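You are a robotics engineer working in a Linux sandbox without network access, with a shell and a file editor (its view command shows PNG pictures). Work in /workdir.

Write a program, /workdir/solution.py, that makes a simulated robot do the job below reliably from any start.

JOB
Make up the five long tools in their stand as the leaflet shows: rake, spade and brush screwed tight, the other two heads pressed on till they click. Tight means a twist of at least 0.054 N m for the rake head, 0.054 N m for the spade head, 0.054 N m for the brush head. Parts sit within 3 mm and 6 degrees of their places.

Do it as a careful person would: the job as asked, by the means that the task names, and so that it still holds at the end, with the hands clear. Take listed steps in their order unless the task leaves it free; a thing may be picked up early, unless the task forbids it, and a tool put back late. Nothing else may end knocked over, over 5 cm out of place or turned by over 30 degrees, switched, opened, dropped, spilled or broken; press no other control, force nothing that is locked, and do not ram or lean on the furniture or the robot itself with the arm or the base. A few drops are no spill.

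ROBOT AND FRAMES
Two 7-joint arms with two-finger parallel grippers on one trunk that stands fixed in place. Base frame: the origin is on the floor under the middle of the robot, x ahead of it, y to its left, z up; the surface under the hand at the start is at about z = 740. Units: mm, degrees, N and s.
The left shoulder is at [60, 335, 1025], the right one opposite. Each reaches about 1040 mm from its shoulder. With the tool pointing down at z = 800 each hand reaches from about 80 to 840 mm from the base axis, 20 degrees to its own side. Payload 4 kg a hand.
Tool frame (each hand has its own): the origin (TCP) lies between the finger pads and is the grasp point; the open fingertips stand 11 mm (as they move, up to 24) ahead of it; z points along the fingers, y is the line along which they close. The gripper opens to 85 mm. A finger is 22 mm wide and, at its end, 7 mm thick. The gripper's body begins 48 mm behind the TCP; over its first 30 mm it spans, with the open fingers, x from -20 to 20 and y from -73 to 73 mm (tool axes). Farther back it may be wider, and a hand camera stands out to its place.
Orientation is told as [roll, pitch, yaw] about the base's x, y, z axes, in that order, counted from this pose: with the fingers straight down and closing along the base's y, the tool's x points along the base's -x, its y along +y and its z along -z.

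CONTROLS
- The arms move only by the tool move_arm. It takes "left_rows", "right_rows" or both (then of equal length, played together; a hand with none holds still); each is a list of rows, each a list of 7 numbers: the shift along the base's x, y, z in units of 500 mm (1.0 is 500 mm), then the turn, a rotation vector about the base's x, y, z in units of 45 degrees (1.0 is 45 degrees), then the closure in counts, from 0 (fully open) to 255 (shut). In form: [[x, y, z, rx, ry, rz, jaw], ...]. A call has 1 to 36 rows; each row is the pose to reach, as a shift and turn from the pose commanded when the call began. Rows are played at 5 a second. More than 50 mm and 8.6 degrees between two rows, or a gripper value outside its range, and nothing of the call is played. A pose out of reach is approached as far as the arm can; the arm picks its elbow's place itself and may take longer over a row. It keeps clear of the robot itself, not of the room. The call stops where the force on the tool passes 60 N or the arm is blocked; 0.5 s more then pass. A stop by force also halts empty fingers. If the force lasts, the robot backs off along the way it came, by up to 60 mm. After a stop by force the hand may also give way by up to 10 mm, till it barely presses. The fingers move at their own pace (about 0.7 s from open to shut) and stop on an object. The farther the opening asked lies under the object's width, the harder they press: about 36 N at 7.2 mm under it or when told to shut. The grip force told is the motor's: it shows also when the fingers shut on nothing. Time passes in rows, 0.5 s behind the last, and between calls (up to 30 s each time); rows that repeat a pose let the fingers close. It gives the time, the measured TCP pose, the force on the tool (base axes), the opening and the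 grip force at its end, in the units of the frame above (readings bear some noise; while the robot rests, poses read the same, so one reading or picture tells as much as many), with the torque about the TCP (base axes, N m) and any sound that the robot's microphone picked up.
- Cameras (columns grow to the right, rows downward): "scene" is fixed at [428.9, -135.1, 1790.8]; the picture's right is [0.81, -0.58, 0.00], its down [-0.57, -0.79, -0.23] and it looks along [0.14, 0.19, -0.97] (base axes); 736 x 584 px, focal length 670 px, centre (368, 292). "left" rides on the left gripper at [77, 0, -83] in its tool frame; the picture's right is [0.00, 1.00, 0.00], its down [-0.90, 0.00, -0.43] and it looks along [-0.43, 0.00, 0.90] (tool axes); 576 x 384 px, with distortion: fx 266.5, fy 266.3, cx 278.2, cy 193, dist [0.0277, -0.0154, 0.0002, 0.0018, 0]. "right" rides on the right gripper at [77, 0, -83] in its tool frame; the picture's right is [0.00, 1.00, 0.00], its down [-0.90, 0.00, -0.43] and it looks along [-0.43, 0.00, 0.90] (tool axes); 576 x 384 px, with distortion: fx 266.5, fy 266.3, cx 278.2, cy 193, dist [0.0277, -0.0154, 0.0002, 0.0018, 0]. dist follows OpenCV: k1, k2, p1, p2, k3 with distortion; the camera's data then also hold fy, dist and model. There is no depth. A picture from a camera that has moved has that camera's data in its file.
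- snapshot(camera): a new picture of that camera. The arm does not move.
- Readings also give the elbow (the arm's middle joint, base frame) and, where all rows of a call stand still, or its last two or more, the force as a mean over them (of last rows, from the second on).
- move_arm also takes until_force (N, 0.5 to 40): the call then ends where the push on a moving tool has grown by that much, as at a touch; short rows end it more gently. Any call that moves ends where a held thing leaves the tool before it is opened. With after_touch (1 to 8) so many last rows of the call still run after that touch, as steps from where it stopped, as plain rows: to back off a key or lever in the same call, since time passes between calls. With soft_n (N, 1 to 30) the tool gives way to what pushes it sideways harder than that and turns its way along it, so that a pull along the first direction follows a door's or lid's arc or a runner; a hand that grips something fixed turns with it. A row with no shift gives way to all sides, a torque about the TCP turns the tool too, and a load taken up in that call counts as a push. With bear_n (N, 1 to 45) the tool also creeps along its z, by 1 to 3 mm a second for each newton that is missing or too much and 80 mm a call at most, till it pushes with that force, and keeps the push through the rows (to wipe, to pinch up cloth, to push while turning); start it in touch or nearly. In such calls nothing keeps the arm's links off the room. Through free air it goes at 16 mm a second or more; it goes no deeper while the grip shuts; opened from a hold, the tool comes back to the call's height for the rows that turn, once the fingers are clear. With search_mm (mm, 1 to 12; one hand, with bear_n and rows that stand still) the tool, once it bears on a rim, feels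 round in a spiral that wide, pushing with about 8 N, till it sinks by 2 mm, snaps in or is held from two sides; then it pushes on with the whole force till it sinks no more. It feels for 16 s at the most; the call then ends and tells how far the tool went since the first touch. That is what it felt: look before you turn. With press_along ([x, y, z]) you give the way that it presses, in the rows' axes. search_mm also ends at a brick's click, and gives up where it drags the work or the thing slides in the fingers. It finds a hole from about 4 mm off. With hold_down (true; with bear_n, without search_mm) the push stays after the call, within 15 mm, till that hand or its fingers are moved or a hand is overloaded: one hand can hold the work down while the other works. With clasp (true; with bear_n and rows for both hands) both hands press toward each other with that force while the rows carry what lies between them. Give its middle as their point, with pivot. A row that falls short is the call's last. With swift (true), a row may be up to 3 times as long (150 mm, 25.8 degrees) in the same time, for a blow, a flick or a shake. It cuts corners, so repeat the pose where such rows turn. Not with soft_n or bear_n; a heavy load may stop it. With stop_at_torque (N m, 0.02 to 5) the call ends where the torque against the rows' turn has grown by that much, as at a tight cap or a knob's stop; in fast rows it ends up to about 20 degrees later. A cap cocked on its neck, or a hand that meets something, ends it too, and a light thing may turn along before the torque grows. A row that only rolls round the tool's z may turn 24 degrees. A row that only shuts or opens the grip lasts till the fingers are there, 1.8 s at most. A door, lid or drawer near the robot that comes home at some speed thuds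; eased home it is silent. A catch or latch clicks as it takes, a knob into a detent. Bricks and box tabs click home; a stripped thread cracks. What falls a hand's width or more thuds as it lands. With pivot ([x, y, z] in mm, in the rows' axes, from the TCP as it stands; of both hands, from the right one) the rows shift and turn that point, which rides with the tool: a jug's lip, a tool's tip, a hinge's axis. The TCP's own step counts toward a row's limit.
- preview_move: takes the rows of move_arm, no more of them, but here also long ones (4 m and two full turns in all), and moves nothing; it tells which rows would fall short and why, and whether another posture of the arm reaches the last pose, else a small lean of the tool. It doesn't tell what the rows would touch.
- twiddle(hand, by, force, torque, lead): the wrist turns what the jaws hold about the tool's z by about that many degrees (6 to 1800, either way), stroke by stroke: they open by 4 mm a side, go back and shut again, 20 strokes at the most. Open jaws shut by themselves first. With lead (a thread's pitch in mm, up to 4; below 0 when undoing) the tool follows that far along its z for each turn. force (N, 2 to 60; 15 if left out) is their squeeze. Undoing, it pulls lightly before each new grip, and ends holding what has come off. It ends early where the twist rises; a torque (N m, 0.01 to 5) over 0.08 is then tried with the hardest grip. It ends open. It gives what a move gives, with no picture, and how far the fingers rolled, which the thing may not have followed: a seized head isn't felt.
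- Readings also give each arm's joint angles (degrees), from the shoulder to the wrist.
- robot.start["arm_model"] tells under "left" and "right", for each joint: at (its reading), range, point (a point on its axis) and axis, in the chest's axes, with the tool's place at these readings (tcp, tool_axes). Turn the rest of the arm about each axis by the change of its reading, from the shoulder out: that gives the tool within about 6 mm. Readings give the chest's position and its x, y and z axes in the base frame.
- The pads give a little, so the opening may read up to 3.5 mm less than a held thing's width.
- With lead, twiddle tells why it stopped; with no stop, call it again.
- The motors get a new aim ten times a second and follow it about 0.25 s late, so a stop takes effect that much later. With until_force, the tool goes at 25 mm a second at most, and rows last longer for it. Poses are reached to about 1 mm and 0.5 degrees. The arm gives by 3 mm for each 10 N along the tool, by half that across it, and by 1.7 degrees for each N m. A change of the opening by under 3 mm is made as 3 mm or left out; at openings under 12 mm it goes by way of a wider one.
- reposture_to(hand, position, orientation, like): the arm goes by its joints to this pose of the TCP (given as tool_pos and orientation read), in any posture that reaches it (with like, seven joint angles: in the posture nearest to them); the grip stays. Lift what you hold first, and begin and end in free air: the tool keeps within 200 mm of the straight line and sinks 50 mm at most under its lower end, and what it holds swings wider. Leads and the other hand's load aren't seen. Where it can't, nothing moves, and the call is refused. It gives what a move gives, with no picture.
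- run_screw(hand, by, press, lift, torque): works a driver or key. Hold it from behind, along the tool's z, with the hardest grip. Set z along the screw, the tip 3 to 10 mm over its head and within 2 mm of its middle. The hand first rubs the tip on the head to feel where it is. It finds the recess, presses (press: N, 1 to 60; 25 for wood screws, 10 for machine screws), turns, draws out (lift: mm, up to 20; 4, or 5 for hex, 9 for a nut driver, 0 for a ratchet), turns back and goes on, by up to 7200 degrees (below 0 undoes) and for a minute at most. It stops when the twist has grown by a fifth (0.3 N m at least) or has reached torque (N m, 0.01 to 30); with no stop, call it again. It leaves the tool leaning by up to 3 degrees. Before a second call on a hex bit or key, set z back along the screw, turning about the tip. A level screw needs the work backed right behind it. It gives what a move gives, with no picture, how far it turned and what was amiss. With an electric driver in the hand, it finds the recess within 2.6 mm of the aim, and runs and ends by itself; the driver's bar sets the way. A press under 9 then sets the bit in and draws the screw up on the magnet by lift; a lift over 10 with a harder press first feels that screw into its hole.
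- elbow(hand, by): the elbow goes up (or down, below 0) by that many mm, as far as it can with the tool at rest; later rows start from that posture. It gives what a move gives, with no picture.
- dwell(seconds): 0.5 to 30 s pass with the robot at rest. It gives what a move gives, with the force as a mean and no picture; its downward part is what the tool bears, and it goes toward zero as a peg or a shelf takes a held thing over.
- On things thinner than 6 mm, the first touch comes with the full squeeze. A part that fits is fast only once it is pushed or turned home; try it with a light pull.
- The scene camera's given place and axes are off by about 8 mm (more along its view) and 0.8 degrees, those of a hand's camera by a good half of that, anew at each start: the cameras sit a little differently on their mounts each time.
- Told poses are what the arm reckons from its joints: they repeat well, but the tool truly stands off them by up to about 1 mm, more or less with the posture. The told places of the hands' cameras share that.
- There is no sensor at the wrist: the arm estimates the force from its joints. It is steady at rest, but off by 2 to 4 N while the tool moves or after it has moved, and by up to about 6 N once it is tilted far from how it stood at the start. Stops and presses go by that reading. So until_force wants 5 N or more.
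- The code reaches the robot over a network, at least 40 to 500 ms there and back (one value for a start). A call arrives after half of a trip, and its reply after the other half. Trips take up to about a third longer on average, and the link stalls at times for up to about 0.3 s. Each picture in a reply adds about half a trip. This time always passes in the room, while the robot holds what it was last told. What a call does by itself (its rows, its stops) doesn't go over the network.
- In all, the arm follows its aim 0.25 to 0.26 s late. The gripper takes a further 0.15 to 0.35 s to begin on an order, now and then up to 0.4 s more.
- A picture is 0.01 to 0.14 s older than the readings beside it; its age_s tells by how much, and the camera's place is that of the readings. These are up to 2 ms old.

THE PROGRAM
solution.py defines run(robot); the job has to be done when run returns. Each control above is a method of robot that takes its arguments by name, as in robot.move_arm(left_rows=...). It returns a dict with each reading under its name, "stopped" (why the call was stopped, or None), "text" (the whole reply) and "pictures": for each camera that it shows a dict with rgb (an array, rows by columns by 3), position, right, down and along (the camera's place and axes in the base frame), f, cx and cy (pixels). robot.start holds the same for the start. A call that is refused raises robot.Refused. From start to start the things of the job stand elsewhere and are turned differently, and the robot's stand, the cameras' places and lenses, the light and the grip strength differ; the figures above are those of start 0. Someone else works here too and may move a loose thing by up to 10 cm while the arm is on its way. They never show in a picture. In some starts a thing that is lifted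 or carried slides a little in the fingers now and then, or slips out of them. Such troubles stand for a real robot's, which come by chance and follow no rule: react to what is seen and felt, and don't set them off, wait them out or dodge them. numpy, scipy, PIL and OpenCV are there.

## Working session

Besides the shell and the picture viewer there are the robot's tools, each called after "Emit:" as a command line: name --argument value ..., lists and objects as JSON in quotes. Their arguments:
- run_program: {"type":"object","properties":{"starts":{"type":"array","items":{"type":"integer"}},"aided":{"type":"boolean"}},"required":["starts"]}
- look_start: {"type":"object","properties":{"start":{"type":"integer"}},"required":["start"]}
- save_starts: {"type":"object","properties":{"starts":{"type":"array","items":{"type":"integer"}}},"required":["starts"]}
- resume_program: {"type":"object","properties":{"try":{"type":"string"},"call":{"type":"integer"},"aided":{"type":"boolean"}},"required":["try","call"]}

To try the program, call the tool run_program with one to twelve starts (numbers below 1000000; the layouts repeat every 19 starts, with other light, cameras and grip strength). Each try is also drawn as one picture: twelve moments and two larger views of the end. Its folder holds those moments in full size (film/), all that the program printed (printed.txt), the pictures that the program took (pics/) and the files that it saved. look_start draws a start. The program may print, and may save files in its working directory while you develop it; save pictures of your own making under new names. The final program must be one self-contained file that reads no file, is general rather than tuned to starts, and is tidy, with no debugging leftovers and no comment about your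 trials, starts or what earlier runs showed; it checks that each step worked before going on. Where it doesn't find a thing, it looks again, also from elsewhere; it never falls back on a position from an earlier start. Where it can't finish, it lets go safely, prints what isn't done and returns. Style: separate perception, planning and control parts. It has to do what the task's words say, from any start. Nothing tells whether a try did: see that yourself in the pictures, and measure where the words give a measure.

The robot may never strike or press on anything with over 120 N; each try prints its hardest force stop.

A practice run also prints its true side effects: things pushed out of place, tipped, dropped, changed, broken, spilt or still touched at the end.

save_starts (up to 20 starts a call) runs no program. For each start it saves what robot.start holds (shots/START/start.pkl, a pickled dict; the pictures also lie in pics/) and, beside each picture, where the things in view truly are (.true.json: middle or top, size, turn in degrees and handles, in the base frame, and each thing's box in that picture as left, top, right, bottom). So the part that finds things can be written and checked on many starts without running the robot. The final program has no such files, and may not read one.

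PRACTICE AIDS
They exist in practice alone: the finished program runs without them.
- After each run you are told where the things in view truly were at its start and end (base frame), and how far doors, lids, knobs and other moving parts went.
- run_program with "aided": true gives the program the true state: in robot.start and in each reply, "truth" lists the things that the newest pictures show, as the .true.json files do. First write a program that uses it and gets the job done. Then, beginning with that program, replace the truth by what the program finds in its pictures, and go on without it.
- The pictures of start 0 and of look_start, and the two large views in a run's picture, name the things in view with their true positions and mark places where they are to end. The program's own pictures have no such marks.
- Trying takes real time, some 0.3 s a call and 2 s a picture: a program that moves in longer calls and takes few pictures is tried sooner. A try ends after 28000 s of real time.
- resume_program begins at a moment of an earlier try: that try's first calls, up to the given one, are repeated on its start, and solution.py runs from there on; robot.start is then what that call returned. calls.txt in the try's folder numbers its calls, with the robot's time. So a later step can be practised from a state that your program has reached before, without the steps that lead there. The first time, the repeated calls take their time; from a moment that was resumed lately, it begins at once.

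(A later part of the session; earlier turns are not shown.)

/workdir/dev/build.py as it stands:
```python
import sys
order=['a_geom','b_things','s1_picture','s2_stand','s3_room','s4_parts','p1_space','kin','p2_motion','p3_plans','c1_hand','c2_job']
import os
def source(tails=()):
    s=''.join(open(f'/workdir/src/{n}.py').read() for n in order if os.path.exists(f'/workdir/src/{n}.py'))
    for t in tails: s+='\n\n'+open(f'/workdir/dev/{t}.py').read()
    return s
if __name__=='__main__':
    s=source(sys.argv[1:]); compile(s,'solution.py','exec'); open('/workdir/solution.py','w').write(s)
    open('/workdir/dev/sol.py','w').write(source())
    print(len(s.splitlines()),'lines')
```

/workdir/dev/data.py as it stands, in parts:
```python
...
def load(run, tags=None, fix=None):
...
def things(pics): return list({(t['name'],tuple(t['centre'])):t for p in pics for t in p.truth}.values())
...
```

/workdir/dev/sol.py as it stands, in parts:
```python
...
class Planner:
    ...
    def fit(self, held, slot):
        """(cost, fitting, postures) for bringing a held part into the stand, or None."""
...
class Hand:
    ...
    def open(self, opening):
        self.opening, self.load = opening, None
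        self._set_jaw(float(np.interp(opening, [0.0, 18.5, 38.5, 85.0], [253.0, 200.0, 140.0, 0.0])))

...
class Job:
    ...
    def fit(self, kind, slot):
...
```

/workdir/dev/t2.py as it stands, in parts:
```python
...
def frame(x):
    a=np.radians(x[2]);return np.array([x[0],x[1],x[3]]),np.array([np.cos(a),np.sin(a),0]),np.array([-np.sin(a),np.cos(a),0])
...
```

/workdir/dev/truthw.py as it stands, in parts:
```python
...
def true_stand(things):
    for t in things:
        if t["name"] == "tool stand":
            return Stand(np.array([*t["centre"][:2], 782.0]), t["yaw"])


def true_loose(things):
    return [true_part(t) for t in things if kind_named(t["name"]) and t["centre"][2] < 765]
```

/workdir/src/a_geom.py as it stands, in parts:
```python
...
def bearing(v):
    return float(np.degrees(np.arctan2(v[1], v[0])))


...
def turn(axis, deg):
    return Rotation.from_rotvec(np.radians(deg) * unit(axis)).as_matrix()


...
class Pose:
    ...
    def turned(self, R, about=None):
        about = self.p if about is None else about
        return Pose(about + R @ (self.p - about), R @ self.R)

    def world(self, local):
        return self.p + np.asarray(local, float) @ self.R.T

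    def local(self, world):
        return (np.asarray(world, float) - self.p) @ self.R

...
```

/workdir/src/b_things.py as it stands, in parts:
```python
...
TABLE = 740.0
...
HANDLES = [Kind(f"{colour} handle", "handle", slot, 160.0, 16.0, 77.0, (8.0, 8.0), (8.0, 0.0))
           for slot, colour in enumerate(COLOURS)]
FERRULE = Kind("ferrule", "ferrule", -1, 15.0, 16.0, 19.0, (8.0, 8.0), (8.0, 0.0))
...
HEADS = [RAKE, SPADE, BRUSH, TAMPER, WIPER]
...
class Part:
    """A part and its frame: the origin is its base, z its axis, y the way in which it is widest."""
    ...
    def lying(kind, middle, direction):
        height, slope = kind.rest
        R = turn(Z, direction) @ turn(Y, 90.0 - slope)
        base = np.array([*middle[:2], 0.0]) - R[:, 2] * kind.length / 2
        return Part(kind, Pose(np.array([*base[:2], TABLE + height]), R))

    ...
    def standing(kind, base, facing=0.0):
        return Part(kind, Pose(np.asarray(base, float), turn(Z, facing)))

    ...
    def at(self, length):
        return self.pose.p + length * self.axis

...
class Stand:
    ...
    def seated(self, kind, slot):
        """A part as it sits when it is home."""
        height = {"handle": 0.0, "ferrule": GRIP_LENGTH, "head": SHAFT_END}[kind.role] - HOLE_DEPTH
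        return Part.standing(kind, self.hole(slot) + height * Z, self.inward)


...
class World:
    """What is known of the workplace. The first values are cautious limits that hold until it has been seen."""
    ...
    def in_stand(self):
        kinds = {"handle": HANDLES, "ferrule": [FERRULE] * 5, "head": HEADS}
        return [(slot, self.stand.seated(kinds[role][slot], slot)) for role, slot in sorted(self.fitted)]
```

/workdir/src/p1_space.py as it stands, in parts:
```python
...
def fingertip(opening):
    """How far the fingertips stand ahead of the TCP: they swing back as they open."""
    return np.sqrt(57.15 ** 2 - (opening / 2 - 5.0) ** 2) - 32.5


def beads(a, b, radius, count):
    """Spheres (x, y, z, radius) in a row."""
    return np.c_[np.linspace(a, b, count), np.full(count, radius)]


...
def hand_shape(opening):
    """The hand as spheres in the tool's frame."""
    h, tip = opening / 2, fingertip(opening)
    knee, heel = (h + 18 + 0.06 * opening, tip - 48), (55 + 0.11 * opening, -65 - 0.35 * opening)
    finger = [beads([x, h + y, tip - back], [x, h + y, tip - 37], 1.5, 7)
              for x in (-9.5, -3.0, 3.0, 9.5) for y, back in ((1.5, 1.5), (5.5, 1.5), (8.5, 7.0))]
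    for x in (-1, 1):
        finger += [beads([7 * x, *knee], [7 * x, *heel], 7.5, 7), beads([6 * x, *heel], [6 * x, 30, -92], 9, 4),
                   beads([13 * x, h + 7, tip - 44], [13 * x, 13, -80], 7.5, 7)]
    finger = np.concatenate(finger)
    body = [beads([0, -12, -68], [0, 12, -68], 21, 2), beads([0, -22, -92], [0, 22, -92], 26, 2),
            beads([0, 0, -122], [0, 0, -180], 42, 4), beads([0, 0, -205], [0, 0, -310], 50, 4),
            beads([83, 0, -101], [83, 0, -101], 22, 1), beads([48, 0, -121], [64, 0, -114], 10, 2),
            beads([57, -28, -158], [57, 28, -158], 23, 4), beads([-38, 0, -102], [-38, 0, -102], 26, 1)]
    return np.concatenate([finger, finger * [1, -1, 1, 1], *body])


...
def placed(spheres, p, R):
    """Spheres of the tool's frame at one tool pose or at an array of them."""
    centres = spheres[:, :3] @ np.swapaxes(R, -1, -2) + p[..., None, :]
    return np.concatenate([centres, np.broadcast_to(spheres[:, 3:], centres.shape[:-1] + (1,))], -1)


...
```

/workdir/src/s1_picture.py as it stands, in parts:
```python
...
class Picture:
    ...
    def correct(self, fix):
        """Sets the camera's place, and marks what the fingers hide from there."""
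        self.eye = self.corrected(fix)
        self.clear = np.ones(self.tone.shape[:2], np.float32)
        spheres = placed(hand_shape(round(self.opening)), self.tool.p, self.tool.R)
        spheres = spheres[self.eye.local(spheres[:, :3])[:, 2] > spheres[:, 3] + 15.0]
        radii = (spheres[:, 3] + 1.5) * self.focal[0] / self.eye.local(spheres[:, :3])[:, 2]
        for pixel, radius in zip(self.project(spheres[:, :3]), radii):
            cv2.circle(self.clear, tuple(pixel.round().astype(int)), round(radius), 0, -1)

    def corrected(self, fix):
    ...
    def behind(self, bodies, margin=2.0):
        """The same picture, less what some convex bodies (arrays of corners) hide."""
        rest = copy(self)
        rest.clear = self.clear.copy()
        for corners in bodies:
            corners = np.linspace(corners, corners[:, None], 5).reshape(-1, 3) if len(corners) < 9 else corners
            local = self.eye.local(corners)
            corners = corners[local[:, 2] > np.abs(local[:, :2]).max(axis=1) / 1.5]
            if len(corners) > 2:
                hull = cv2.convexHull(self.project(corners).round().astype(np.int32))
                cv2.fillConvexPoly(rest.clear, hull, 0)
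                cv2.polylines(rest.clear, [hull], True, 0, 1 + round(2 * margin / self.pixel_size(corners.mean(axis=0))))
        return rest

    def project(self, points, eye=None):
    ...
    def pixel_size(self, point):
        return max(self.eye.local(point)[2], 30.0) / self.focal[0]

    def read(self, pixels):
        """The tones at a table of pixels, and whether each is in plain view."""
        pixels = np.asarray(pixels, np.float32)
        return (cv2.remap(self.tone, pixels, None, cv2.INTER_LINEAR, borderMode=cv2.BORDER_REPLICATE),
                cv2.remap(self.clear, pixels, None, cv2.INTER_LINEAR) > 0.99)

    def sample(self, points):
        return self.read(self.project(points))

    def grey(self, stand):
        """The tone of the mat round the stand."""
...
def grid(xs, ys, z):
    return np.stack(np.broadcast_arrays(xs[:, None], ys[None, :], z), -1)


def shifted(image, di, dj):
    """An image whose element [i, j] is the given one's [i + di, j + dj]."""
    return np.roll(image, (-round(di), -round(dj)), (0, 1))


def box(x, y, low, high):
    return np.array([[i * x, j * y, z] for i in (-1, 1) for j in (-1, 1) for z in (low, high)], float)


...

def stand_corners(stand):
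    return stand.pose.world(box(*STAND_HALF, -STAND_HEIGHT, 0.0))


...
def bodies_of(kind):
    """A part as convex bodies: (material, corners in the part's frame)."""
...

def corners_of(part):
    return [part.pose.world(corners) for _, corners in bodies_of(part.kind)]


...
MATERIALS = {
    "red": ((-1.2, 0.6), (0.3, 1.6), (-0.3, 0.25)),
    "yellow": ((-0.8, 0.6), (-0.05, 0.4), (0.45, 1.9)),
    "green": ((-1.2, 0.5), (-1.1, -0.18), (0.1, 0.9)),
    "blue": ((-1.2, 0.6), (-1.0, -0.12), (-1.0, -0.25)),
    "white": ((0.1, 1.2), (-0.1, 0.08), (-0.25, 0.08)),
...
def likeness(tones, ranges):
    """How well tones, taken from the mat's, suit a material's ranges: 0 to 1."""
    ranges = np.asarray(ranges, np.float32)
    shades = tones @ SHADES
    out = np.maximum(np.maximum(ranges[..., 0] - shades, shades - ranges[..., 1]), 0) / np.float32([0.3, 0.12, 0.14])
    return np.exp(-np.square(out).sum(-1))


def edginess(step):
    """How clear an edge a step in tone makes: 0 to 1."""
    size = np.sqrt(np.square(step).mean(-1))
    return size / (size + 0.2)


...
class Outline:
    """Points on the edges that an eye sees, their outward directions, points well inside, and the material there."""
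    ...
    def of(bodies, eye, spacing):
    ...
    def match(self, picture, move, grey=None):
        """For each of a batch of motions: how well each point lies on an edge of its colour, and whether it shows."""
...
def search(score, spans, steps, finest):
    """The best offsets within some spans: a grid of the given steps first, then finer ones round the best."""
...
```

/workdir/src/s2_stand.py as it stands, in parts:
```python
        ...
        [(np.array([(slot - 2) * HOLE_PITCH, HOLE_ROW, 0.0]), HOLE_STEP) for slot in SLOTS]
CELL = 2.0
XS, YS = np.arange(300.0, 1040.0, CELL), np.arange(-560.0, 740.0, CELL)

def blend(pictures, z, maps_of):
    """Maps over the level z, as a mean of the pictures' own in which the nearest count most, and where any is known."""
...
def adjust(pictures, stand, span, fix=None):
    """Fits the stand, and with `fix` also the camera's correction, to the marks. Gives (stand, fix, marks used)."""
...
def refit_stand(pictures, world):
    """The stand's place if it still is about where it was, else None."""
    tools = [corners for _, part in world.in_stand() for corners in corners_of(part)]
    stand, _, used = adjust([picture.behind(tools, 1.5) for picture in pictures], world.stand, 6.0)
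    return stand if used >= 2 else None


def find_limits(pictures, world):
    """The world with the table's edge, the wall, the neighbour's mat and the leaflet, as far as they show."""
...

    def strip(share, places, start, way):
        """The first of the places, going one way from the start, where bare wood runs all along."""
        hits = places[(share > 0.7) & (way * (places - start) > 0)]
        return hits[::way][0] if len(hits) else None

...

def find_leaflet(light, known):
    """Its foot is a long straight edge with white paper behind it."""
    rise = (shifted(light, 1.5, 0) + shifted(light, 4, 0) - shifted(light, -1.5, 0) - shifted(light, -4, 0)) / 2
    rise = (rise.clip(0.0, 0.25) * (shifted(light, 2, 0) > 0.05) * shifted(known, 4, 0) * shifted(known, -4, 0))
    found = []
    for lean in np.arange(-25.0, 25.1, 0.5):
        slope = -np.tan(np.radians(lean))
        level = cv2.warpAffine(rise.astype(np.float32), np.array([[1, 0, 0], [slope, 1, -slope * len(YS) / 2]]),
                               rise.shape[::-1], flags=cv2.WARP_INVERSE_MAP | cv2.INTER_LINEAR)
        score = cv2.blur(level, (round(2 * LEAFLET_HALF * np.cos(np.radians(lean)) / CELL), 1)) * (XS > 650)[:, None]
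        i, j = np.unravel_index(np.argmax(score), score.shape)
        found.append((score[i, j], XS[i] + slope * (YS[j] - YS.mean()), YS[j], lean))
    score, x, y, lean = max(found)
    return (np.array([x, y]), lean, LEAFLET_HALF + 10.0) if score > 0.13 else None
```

View /workdir/dev/m0.png

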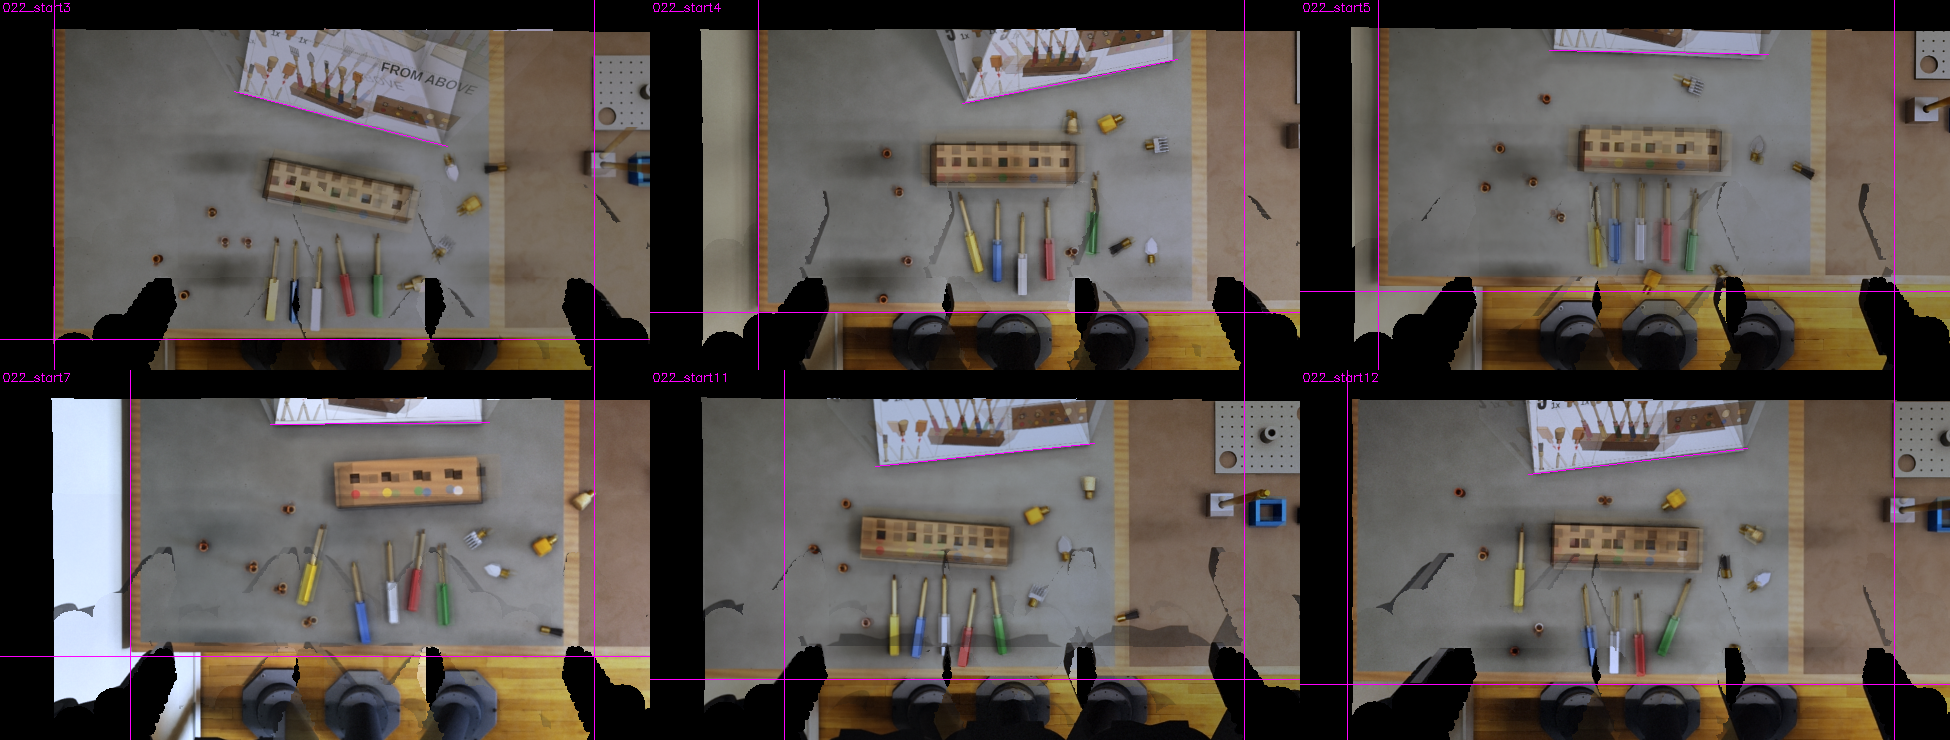

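```bash
cd /workdir/src && python - <<'E'
s=open('s2_stand.py').read()
a=s.index('    def strip(share'); b=s.index('def find_leaflet')
s=s[:a]+'''    def mat_ends(share, places, start, way):
        """The first of the places, going one way from the start, where hardly any of the grey mat shows."""
        beyond = places[(share < 0.15) & (way * (places - start) > 0)]
        return beyond[::way][0] if len(beyond) else places[::way][-1]

    (light, red, yellow), known = blend([p.behind([stand_corners(world.stand)], 6.0) for p in pictures], TABLE, shades)
    mat, (x, y, _) = known & (red + yellow < 0.13) & (light > -0.7), world.stand.top
    across = mat[(XS > 480) & (XS < 780)].mean(axis=0)
    along = mat[:, (YS > y - 250) & (YS < y + 400)].mean(axis=1)
    return replace(world, wall=mat_ends(across, YS, y + 170, 1) + BARE_WOOD, border=mat_ends(across, YS, y - 170, -1),
                   front=mat_ends(along, XS, x - 60, -1) - BARE_WOOD, leaflet=find_leaflet(light, known) or world.leaflet)


'''+s[b:]
s=s.replace('CELL = 2.0\n','BARE_WOOD = 17.0    # of the table\'s top, round the mat\nCELL = 2.0\n')
open('s2_stand.py','w').write(s)
s=open('s1_picture.py').read()
s=s.replace('''        spheres = placed(hand_shape(round(self.opening)), self.tool.p, self.tool.R)
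        spheres = spheres[self.eye.local(spheres[:, :3])[:, 2] > spheres[:, 3] + 15.0]
        radii = (spheres[:, 3] + 1.5) * self.focal[0] / self.eye.local(spheres[:, :3])[:, 2]
        for pixel, radius in zip(self.project(spheres[:, :3]), radii):
            cv2.circle(self.clear, tuple(pixel.round().astype(int)), round(radius), 0, -1)
''','''        margin = 0.5 if self.opening < 40.0 else 2.5 if np.any(fix) else 7.0
        self.clear = self.behind([self.tool.world(corners) for corners in finger_bodies(self.opening)], margin).clear
''')
s=s.replace('''def stand_corners(stand):''','''def finger_bodies(opening):
    """The fingers and their links as convex bodies in the tool's frame."""
    h, tip = opening / 2, fingertip(opening)
    knee, heel = finger_links(opening)
    finger = [np.r_[box(11.0, 3.5, tip - 1.0, tip) + (h + 3.5) * Y, box(11.0, 6.5, tip - 38.0, tip - 9.0) + (h + 6.5) * Y],
              np.r_[box(19.0, 8.0, tip - 52.0, tip - 37.0) + (h + 8.0) * Y, box(19.0, 8.0, -85.0, -75.0) + 13.0 * Y],
              np.r_[box(14.5, 7.5, -7.5, 9.0) + [0.0, *knee], box(14.5, 7.5, -7.5, 7.5) + [0.0, *heel]]]
    return [body * [1, side, 1] for body in finger for side in (-1, 1)]


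def stand_corners(stand):''')
s=s.replace('''            corners = np.linspace(corners, corners[:, None], 5).reshape(-1, 3) if len(corners) < 9 else corners
''','''            corners = np.linspace(corners, corners[:, None], 5).reshape(-1, 3) if len(corners) < 20 else corners
''')
s=s.replace('''def corners_of(part):
    return [part.pose.world(corners) for _, corners in bodies_of(part.kind)]
''','''def bodies_at(part):
    return [(material, part.pose.world(corners)) for material, corners in bodies_of(part.kind)]


def corners_of(parts):
    return [corners for part in parts for _, corners in bodies_at(part)]
''')
open('s1_picture.py','w').write(s)
s=open('s2_stand.py').read()
s=s.replace('''    tools = [corners for _, part in world.in_stand() for corners in corners_of(part)]
''','''    tools = corners_of(world.in_stand())
''')
open('s2_stand.py','w').write(s)
s=open('b_things.py').read()
s=s.replace('[(slot, self.stand.seated(kinds[role][slot], slot)) for','[self.stand.seated(kinds[role][slot], slot) for')
open('b_things.py','w').write(s)
s=open('p1_space.py').read()
s=s.replace('for _, part in world.in_stand()','for part in world.in_stand()')
s=s.replace('''def beads(''','''def finger_links(opening):
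    """The (y, z) of the two joints of a finger's outer link."""
    return (opening / 2 + 18 + 0.06 * opening, fingertip(opening) - 48), (55 + 0.11 * opening, -65 - 0.35 * opening)


def beads(''').replace('''    knee, heel = (h + 18 + 0.06 * opening, tip - 48), (55 + 0.11 * opening, -65 - 0.35 * opening)
''','''    knee, heel = finger_links(opening)
''')
open('p1_space.py','w').write(s)
E
cat > s4_parts.py <<'E'


# ======================================================================================================
# Perception: parts on the table, in the hand and in the stand
# ======================================================================================================

def motion(about, shifts, turns):
    """A batch of rigid motions, as a function of points; the turns are rotation vectors in degrees."""
    R = Rotation.from_rotvec(turns, degrees=True).as_matrix()
    return lambda points: (points - about) @ R.transpose(0, 2, 1) + (about + shifts)[:, None]


def fit_part(views, part, about, freedoms, spans, steps, bodies=slice(None)):
    """Moves a part till its outline suits the views, which are (picture, the mat's tone) pairs. Each of the
    freedoms is a shift and a turn about a point. Gives (quality from 0 to 1, part)."""
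    freedoms = np.array(freedoms, float)
    outlines = [Outline.of(bodies_at(part)[bodies], picture.eye.p, max(2.0 * picture.pixel_size(part.middle), part.kind.length / 45))
                for picture, _ in views]

    def quality(offsets):
        move = motion(about, *np.hsplit(offsets @ freedoms, 2))
        matches = [outline.match(picture, move, grey) for outline, (picture, grey) in zip(outlines, views)]
        good, seen = (np.concatenate(column, axis=1) for column in zip(*matches))
        return (good * seen).sum(axis=1) / np.maximum(seen.sum(axis=1), 0.5 * len(outlines[0].points))

    best = search(quality, spans, steps, 0.12)
    shift, twist = np.split(best @ freedoms, 2)
    pose = part.pose.turned(Rotation.from_rotvec(twist, degrees=True).as_matrix(), about).shifted(shift)
    return float(quality(best[None])[0]), Part(part.kind, pose)


def table_views(pictures, world):
    """The pictures less what the stand and its tools hide, each with the mat's tone."""
    hiding = [stand_corners(world.stand), *corners_of(world.in_stand())]
    return [(picture.behind(hiding, 3.0), picture.grey(world.stand)) for picture in pictures]


def fit_loose(views, part, span):
    """Fits a part on the table in the two views that show it best."""
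    def merit(view):
        seen = view[0].sample(np.concatenate(corners_of([part]))[None])[1].mean()
        return seen ** 3 / np.linalg.norm(view[0].eye.p - part.middle) ** 2

    views = sorted(views, key=merit, reverse=True)[:2]
    views = [view for view in views if merit(view) >= 0.35 * merit(views[0])]
    swing = 100.0 / part.kind.length
    freedoms = [[*X, 0, 0, 0], [*Y, 0, 0, 0], [0, 0, 0, *(swing * Z)]][:2 if part.upright else 3]
    return fit_part(views, part, part.middle, freedoms, [span, span, 3.0], [1.5] * len(freedoms))


def candidates(views, world, shapes):
    """Likely places of parts; the shapes are those parts at the origin, pointing along x."""
    materials = sorted({material for shape in shapes for material, _ in bodies_of(shape.kind)})
    greys = {picture: grey for picture, grey in views}

    def maps_of(picture, tones):
        edges = [edginess(shifted(tones, i, j) - shifted(tones, -i, -j)) for i, j in ((1, 0), (1, 1), (0, 1), (-1, 1))]
        return edges + [likeness(tones - greys[picture], MATERIALS[material]) for material in materials]

    maps, known = blend(list(greys), TABLE + 8.0, maps_of)
    foot, lean, half = world.leaflet
    places = grid(XS, YS, 0.0)
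    sheet = Pose(np.array([*foot, 0.0]), turn(Z, lean)).local(places)
    allowed = known & ((sheet[..., 0] < -4.0) | (np.abs(sheet[..., 1]) > half)) & (places[..., 0] > world.front - 15.0) \
        & (places[..., 1] < world.wall - 5.0) & (places[..., 1] > world.border - 130.0)
    busy = cv2.blur(maps[:4].mean(axis=0), (13, 13)) * allowed
    for shape in shapes:
        material, corners = bodies_at(shape)[0]
        anchor = corners.mean(axis=0) * [1, 1, 0]
        rank = cv2.blur(maps[4 + materials.index(material)], (5, 5)) * busy
        cells = np.argpartition(-rank.ravel(), 3000)[:3000]
        outline = Outline.of(bodies_at(shape), [0.0, 0.0, 1e4], max(3.0, shape.kind.length / 25))
        layers = [4 + [MATERIALS[m] for m in materials].index(tuple(map(tuple, r))) for r in outline.ranges]
        directions = [0.0] if shape.upright else np.arange(0.0, 360.0, 4.0 if shape.kind.role == "handle" else 12.0)

        def looked_up(layer, points, direction):
            i, j = ((points - anchor) @ turn(Z, direction).T / CELL).round().astype(int).T[:2]
            return maps.take(cells[:, None] + (np.array(layer) * len(XS) + i) * len(YS) + j, mode="clip")

        scores = []
        for direction in directions:
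            bins = np.round([(bearing(n) + direction) / 45.0 for n in outline.outward]).astype(int) % 4
            colours = looked_up(layers, outline.inner, direction)
            scores.append((looked_up(bins, outline.points, direction) * (0.3 + 0.7 * colours)).mean(axis=1))
        spots, best = places.reshape(-1, 3)[cells], np.max(scores, axis=0)
        for _ in range(14 if shape.kind is FERRULE else 2 if shape.kind.role == "handle" else 5):
            k = np.argmax(best)
            spin_by = turn(Z, directions[np.argmax(scores, axis=0)[k]])
            yield Part(shape.kind, shape.pose.turned(spin_by, anchor).shifted(spots[k] - anchor))
            best[np.linalg.norm(spots - spots[k], axis=1) < 14.0] = -1.0


def find_parts(pictures, world, wanted):
    """Those of the wanted kinds (one entry for each part) that show on the table."""
    views = table_views(pictures, world)
    shapes = [Part.lying(kind, np.zeros(2), 0.0) for kind in dict.fromkeys(wanted)]
    shapes += [Part.standing(FERRULE, TABLE * Z)] if FERRULE in wanted else []
    fits = [fit_loose(views, part, 3.0) for part in candidates(views, world, shapes)]
    found, wanted = [], list(wanted)
    for quality, part in sorted(fits, key=lambda fit: fit[0], reverse=True):
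        if quality > 0.25 and part.kind in wanted and all(apart(part, other) for other in found):
            found.append(part)
            wanted.remove(part.kind)
    return found


def apart(a, b):
    first, second = (np.linspace(part.at(4.0), part.at(part.kind.length - 4.0), 25) for part in (a, b))
    return np.linalg.norm(first[:, None] - second, axis=-1).min() > 9.0
E
cd ../dev; python build.py; cat > t12.py <<'E'
from data import *
ALL=HANDLES+[FERRULE]*5+HEADS
for run in ['020_start0']+[f'022_start{i}' for i in range(1,13)]:
    pics=load('/workdir/runs/'+run); th=things(pics[:6]); st=true_stand(th)
    for side in ('left','right'):
        v=[p for p in pics[:12] if p.side==side]; fix=np.zeros(6)
        for span in (12,4):
            _,fix,used=adjust(v,st,span,fix)
            for p in v:p.correct(fix)
    pics=pics[:6]; w=find_limits(pics,World(stand=st)); t0=time.time()
    views=table_views(pics,w)
    shapes=[Part.lying(kind, np.zeros(2), 0.0) for kind in dict.fromkeys(ALL)]+[Part.standing(FERRULE,TABLE*Z)]
    c=list(candidates(views,w,shapes));t1=time.time()
    fits=[fit_loose(views,p,3.0) for p in c];t2=time.time()
    T=true_loose(th); out=[]
    for kind in dict.fromkeys(ALL):
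        ts=[t for t in T if t.kind is kind]
        def ok(p): return any(np.linalg.norm((p.middle-t.middle)[:2])<9 and p.upright==t.upright for t in ts)
        g=sorted([q for q,p in fits if p.kind is kind and ok(p)])[::-1][:len(ts)];b=[q for q,p in fits if p.kind is kind and not ok(p)]
        out.append('%s %s/%d'%(kind.name[:3],'%d'%(100*g[-1]) if len(g)==len(ts) and g else '--',100*max(b,default=0)))
    print(run[4:],w.front,w.wall,w.border,' '.join(out),'t %.1f %.1f'%(t1-t0,t2-t1))
E
python t12.py
```

```text
1556 lines
start0 419.0 527.0 -340.0 red 65/0 yel 60/50 gre 67/54 blu 56/0 whi 70/0 fer 68/62 rak 63/37 spa 63/53 bru 70/44 tam 59/35 wip 60/38 t 1.5 0.8
start1 367.0 579.0 -298.0 red 63/0 yel --/32 gre 60/0 blu 51/0 whi 47/38 fer 54/58 rak 61/36 spa 36/39 bru 68/41 tam 59/41 wip 51/37 t 1.5 0.7
start2 417.0 525.0 -338.0 red 67/0 yel 53/45 gre 67/57 blu 52/0 whi 58/0 fer 59/60 rak 66/33 spa 68/56 bru 66/43 tam 67/37 wip 66/37 t 1.5 0.8
start3 367.0 629.0 -244.0 red 39/33 yel --/32 gre 54/0 blu --/38 whi 50/0 fer 61/60 rak 52/30 spa 60/46 bru 72/48 tam 55/47 wip 51/28 t 1.4 0.7
start4 415.0 525.0 -374.0 red 64/0 yel 57/0 gre 59/0 blu 62/0 whi 66/57 fer 65/65 rak 67/40 spa 64/53 bru 76/47 tam 61/38 wip 64/43 t 1.5 0.7
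start5 469.0 579.0 -288.0 red 43/0 yel 43/0 gre 44/0 blu 51/0 whi 45/0 fer 65/65 rak 57/35 spa 45/49 bru 76/43 tam --/34 wip 50/31 t 1.5 0.8
start6 411.0 651.0 -196.0 red 47/0 yel 67/0 gre 43/0 blu 62/0 whi 47/0 fer 67/60 rak 52/33 spa 41/47 bru 49/37 tam 46/30 wip 44/40 t 1.5 0.8
start7 467.0 475.0 -390.0 red 60/0 yel 63/0 gre 54/0 blu 56/0 whi 56/0 fer 61/65 rak 56/36 spa 58/48 bru 67/26 tam 55/37 wip 58/43 t 1.5 0.8
start8 363.0 653.0 -192.0 red 57/0 yel 62/0 gre 51/0 blu 57/0 whi 51/25 fer 60/68 rak 52/31 spa 43/43 bru 47/42 tam 51/37 wip --/33 t 1.5 0.7
start9 371.0 527.0 -340.0 red 66/38 yel 62/0 gre --/27 blu 55/0 whi 53/0 fer 66/62 rak 66/34 spa 65/51 bru 59/44 tam 54/36 wip 53/34 t 1.5 0.7
start10 417.0 661.0 -192.0 red 58/0 yel 63/0 gre 57/0 blu 54/0 whi 54/0 fer 54/57 rak 52/32 spa 56/48 bru 61/30 tam 54/34 wip 64/41 t 1.5 0.8
start11 417.0 661.0 -188.0 red 50/0 yel 55/0 gre 53/0 blu 51/0 whi 44/0 fer 57/63 rak 52/32 spa 60/44 bru 68/41 tam 41/37 wip 56/39 t 1.5 0.8
start12 409.0 635.0 -240.0 red 51/52 yel 69/0 gre 43/45 blu 57/0 whi 48/51 fer 39/64 rak --/37 spa 65/44 bru 72/46 tam 39/30 wip 40/42 t 1.4 0.6
```

```bash
cd /workdir; ls; ls src dev runs; wc -l src/*; cat dev/build.py
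```

```text
dev
pics
runs
shots
solution.py
src
start0
dev:
a.png
aided.py
arm0.py
b.png
build.py
c.png
cam.py
d0r.npy
data.py
exp1.py
g.py
kin.py
lib0.py
lib1.py
logtail.py
m0.png
m1.png
m2.png
m3.png
m4.png
mont.py
montage.py
o0.png
o1.png
ortho.py
sol.py
surv.py
t1.py
t10.py
t11.py
t12.py
t2.py
t3.py
t4.py
t5.py
t6.py
t7.py
t8.py
t9.py
tab.py
truthw.py

runs:
002_start13
003_start0
004_start0
005_start0
006_start0
007_start0
008_start0
009_start0
010_start0
011_start0
012_start0
013_start0
014_start0
015_start0
016_start0
017_start0
018_start0
019_start0
020_start0
021_start0
022_start1
022_start10
022_start11
022_start12
022_start2
022_start3
022_start4
022_start5
022_start6
022_start7
022_start8
022_start9

src:
a_geom.py
b_things.py
c1_hand.py
c2_job.py
kin.py
p1_space.py
p2_motion.py
p3_plans.py
s1_picture.py
s2_stand.py
s4_parts.py
   81 src/a_geom.py
  126 src/b_things.py
  107 src/c1_hand.py
  261 src/c2_job.py
   74 src/kin.py
  127 src/p1_space.py
   83 src/p2_motion.py
  218 src/p3_plans.py
  233 src/s1_picture.py
  137 src/s2_stand.py
  109 src/s4_parts.py
 1556 total
import sys
order=['a_geom','b_things','s1_picture','s2_stand','s3_room','s4_parts','p1_space','kin','p2_motion','p3_plans','c1_hand','c2_job']
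import os
def source(tails=()):
    s=''.join(open(f'/workdir/src/{n}.py').read() for n in order if os.path.exists(f'/workdir/src/{n}.py'))
    for t in tails: s+='\n\n'+open(f'/workdir/dev/{t}.py').read()
    return s
if __name__=='__main__':
    s=source(sys.argv[1:]); compile(s,'solution.py','exec'); open('/workdir/solution.py','w').write(s)
    open('/workdir/dev/sol.py','w').write(source())
    print(len(s.splitlines()),'lines')
```

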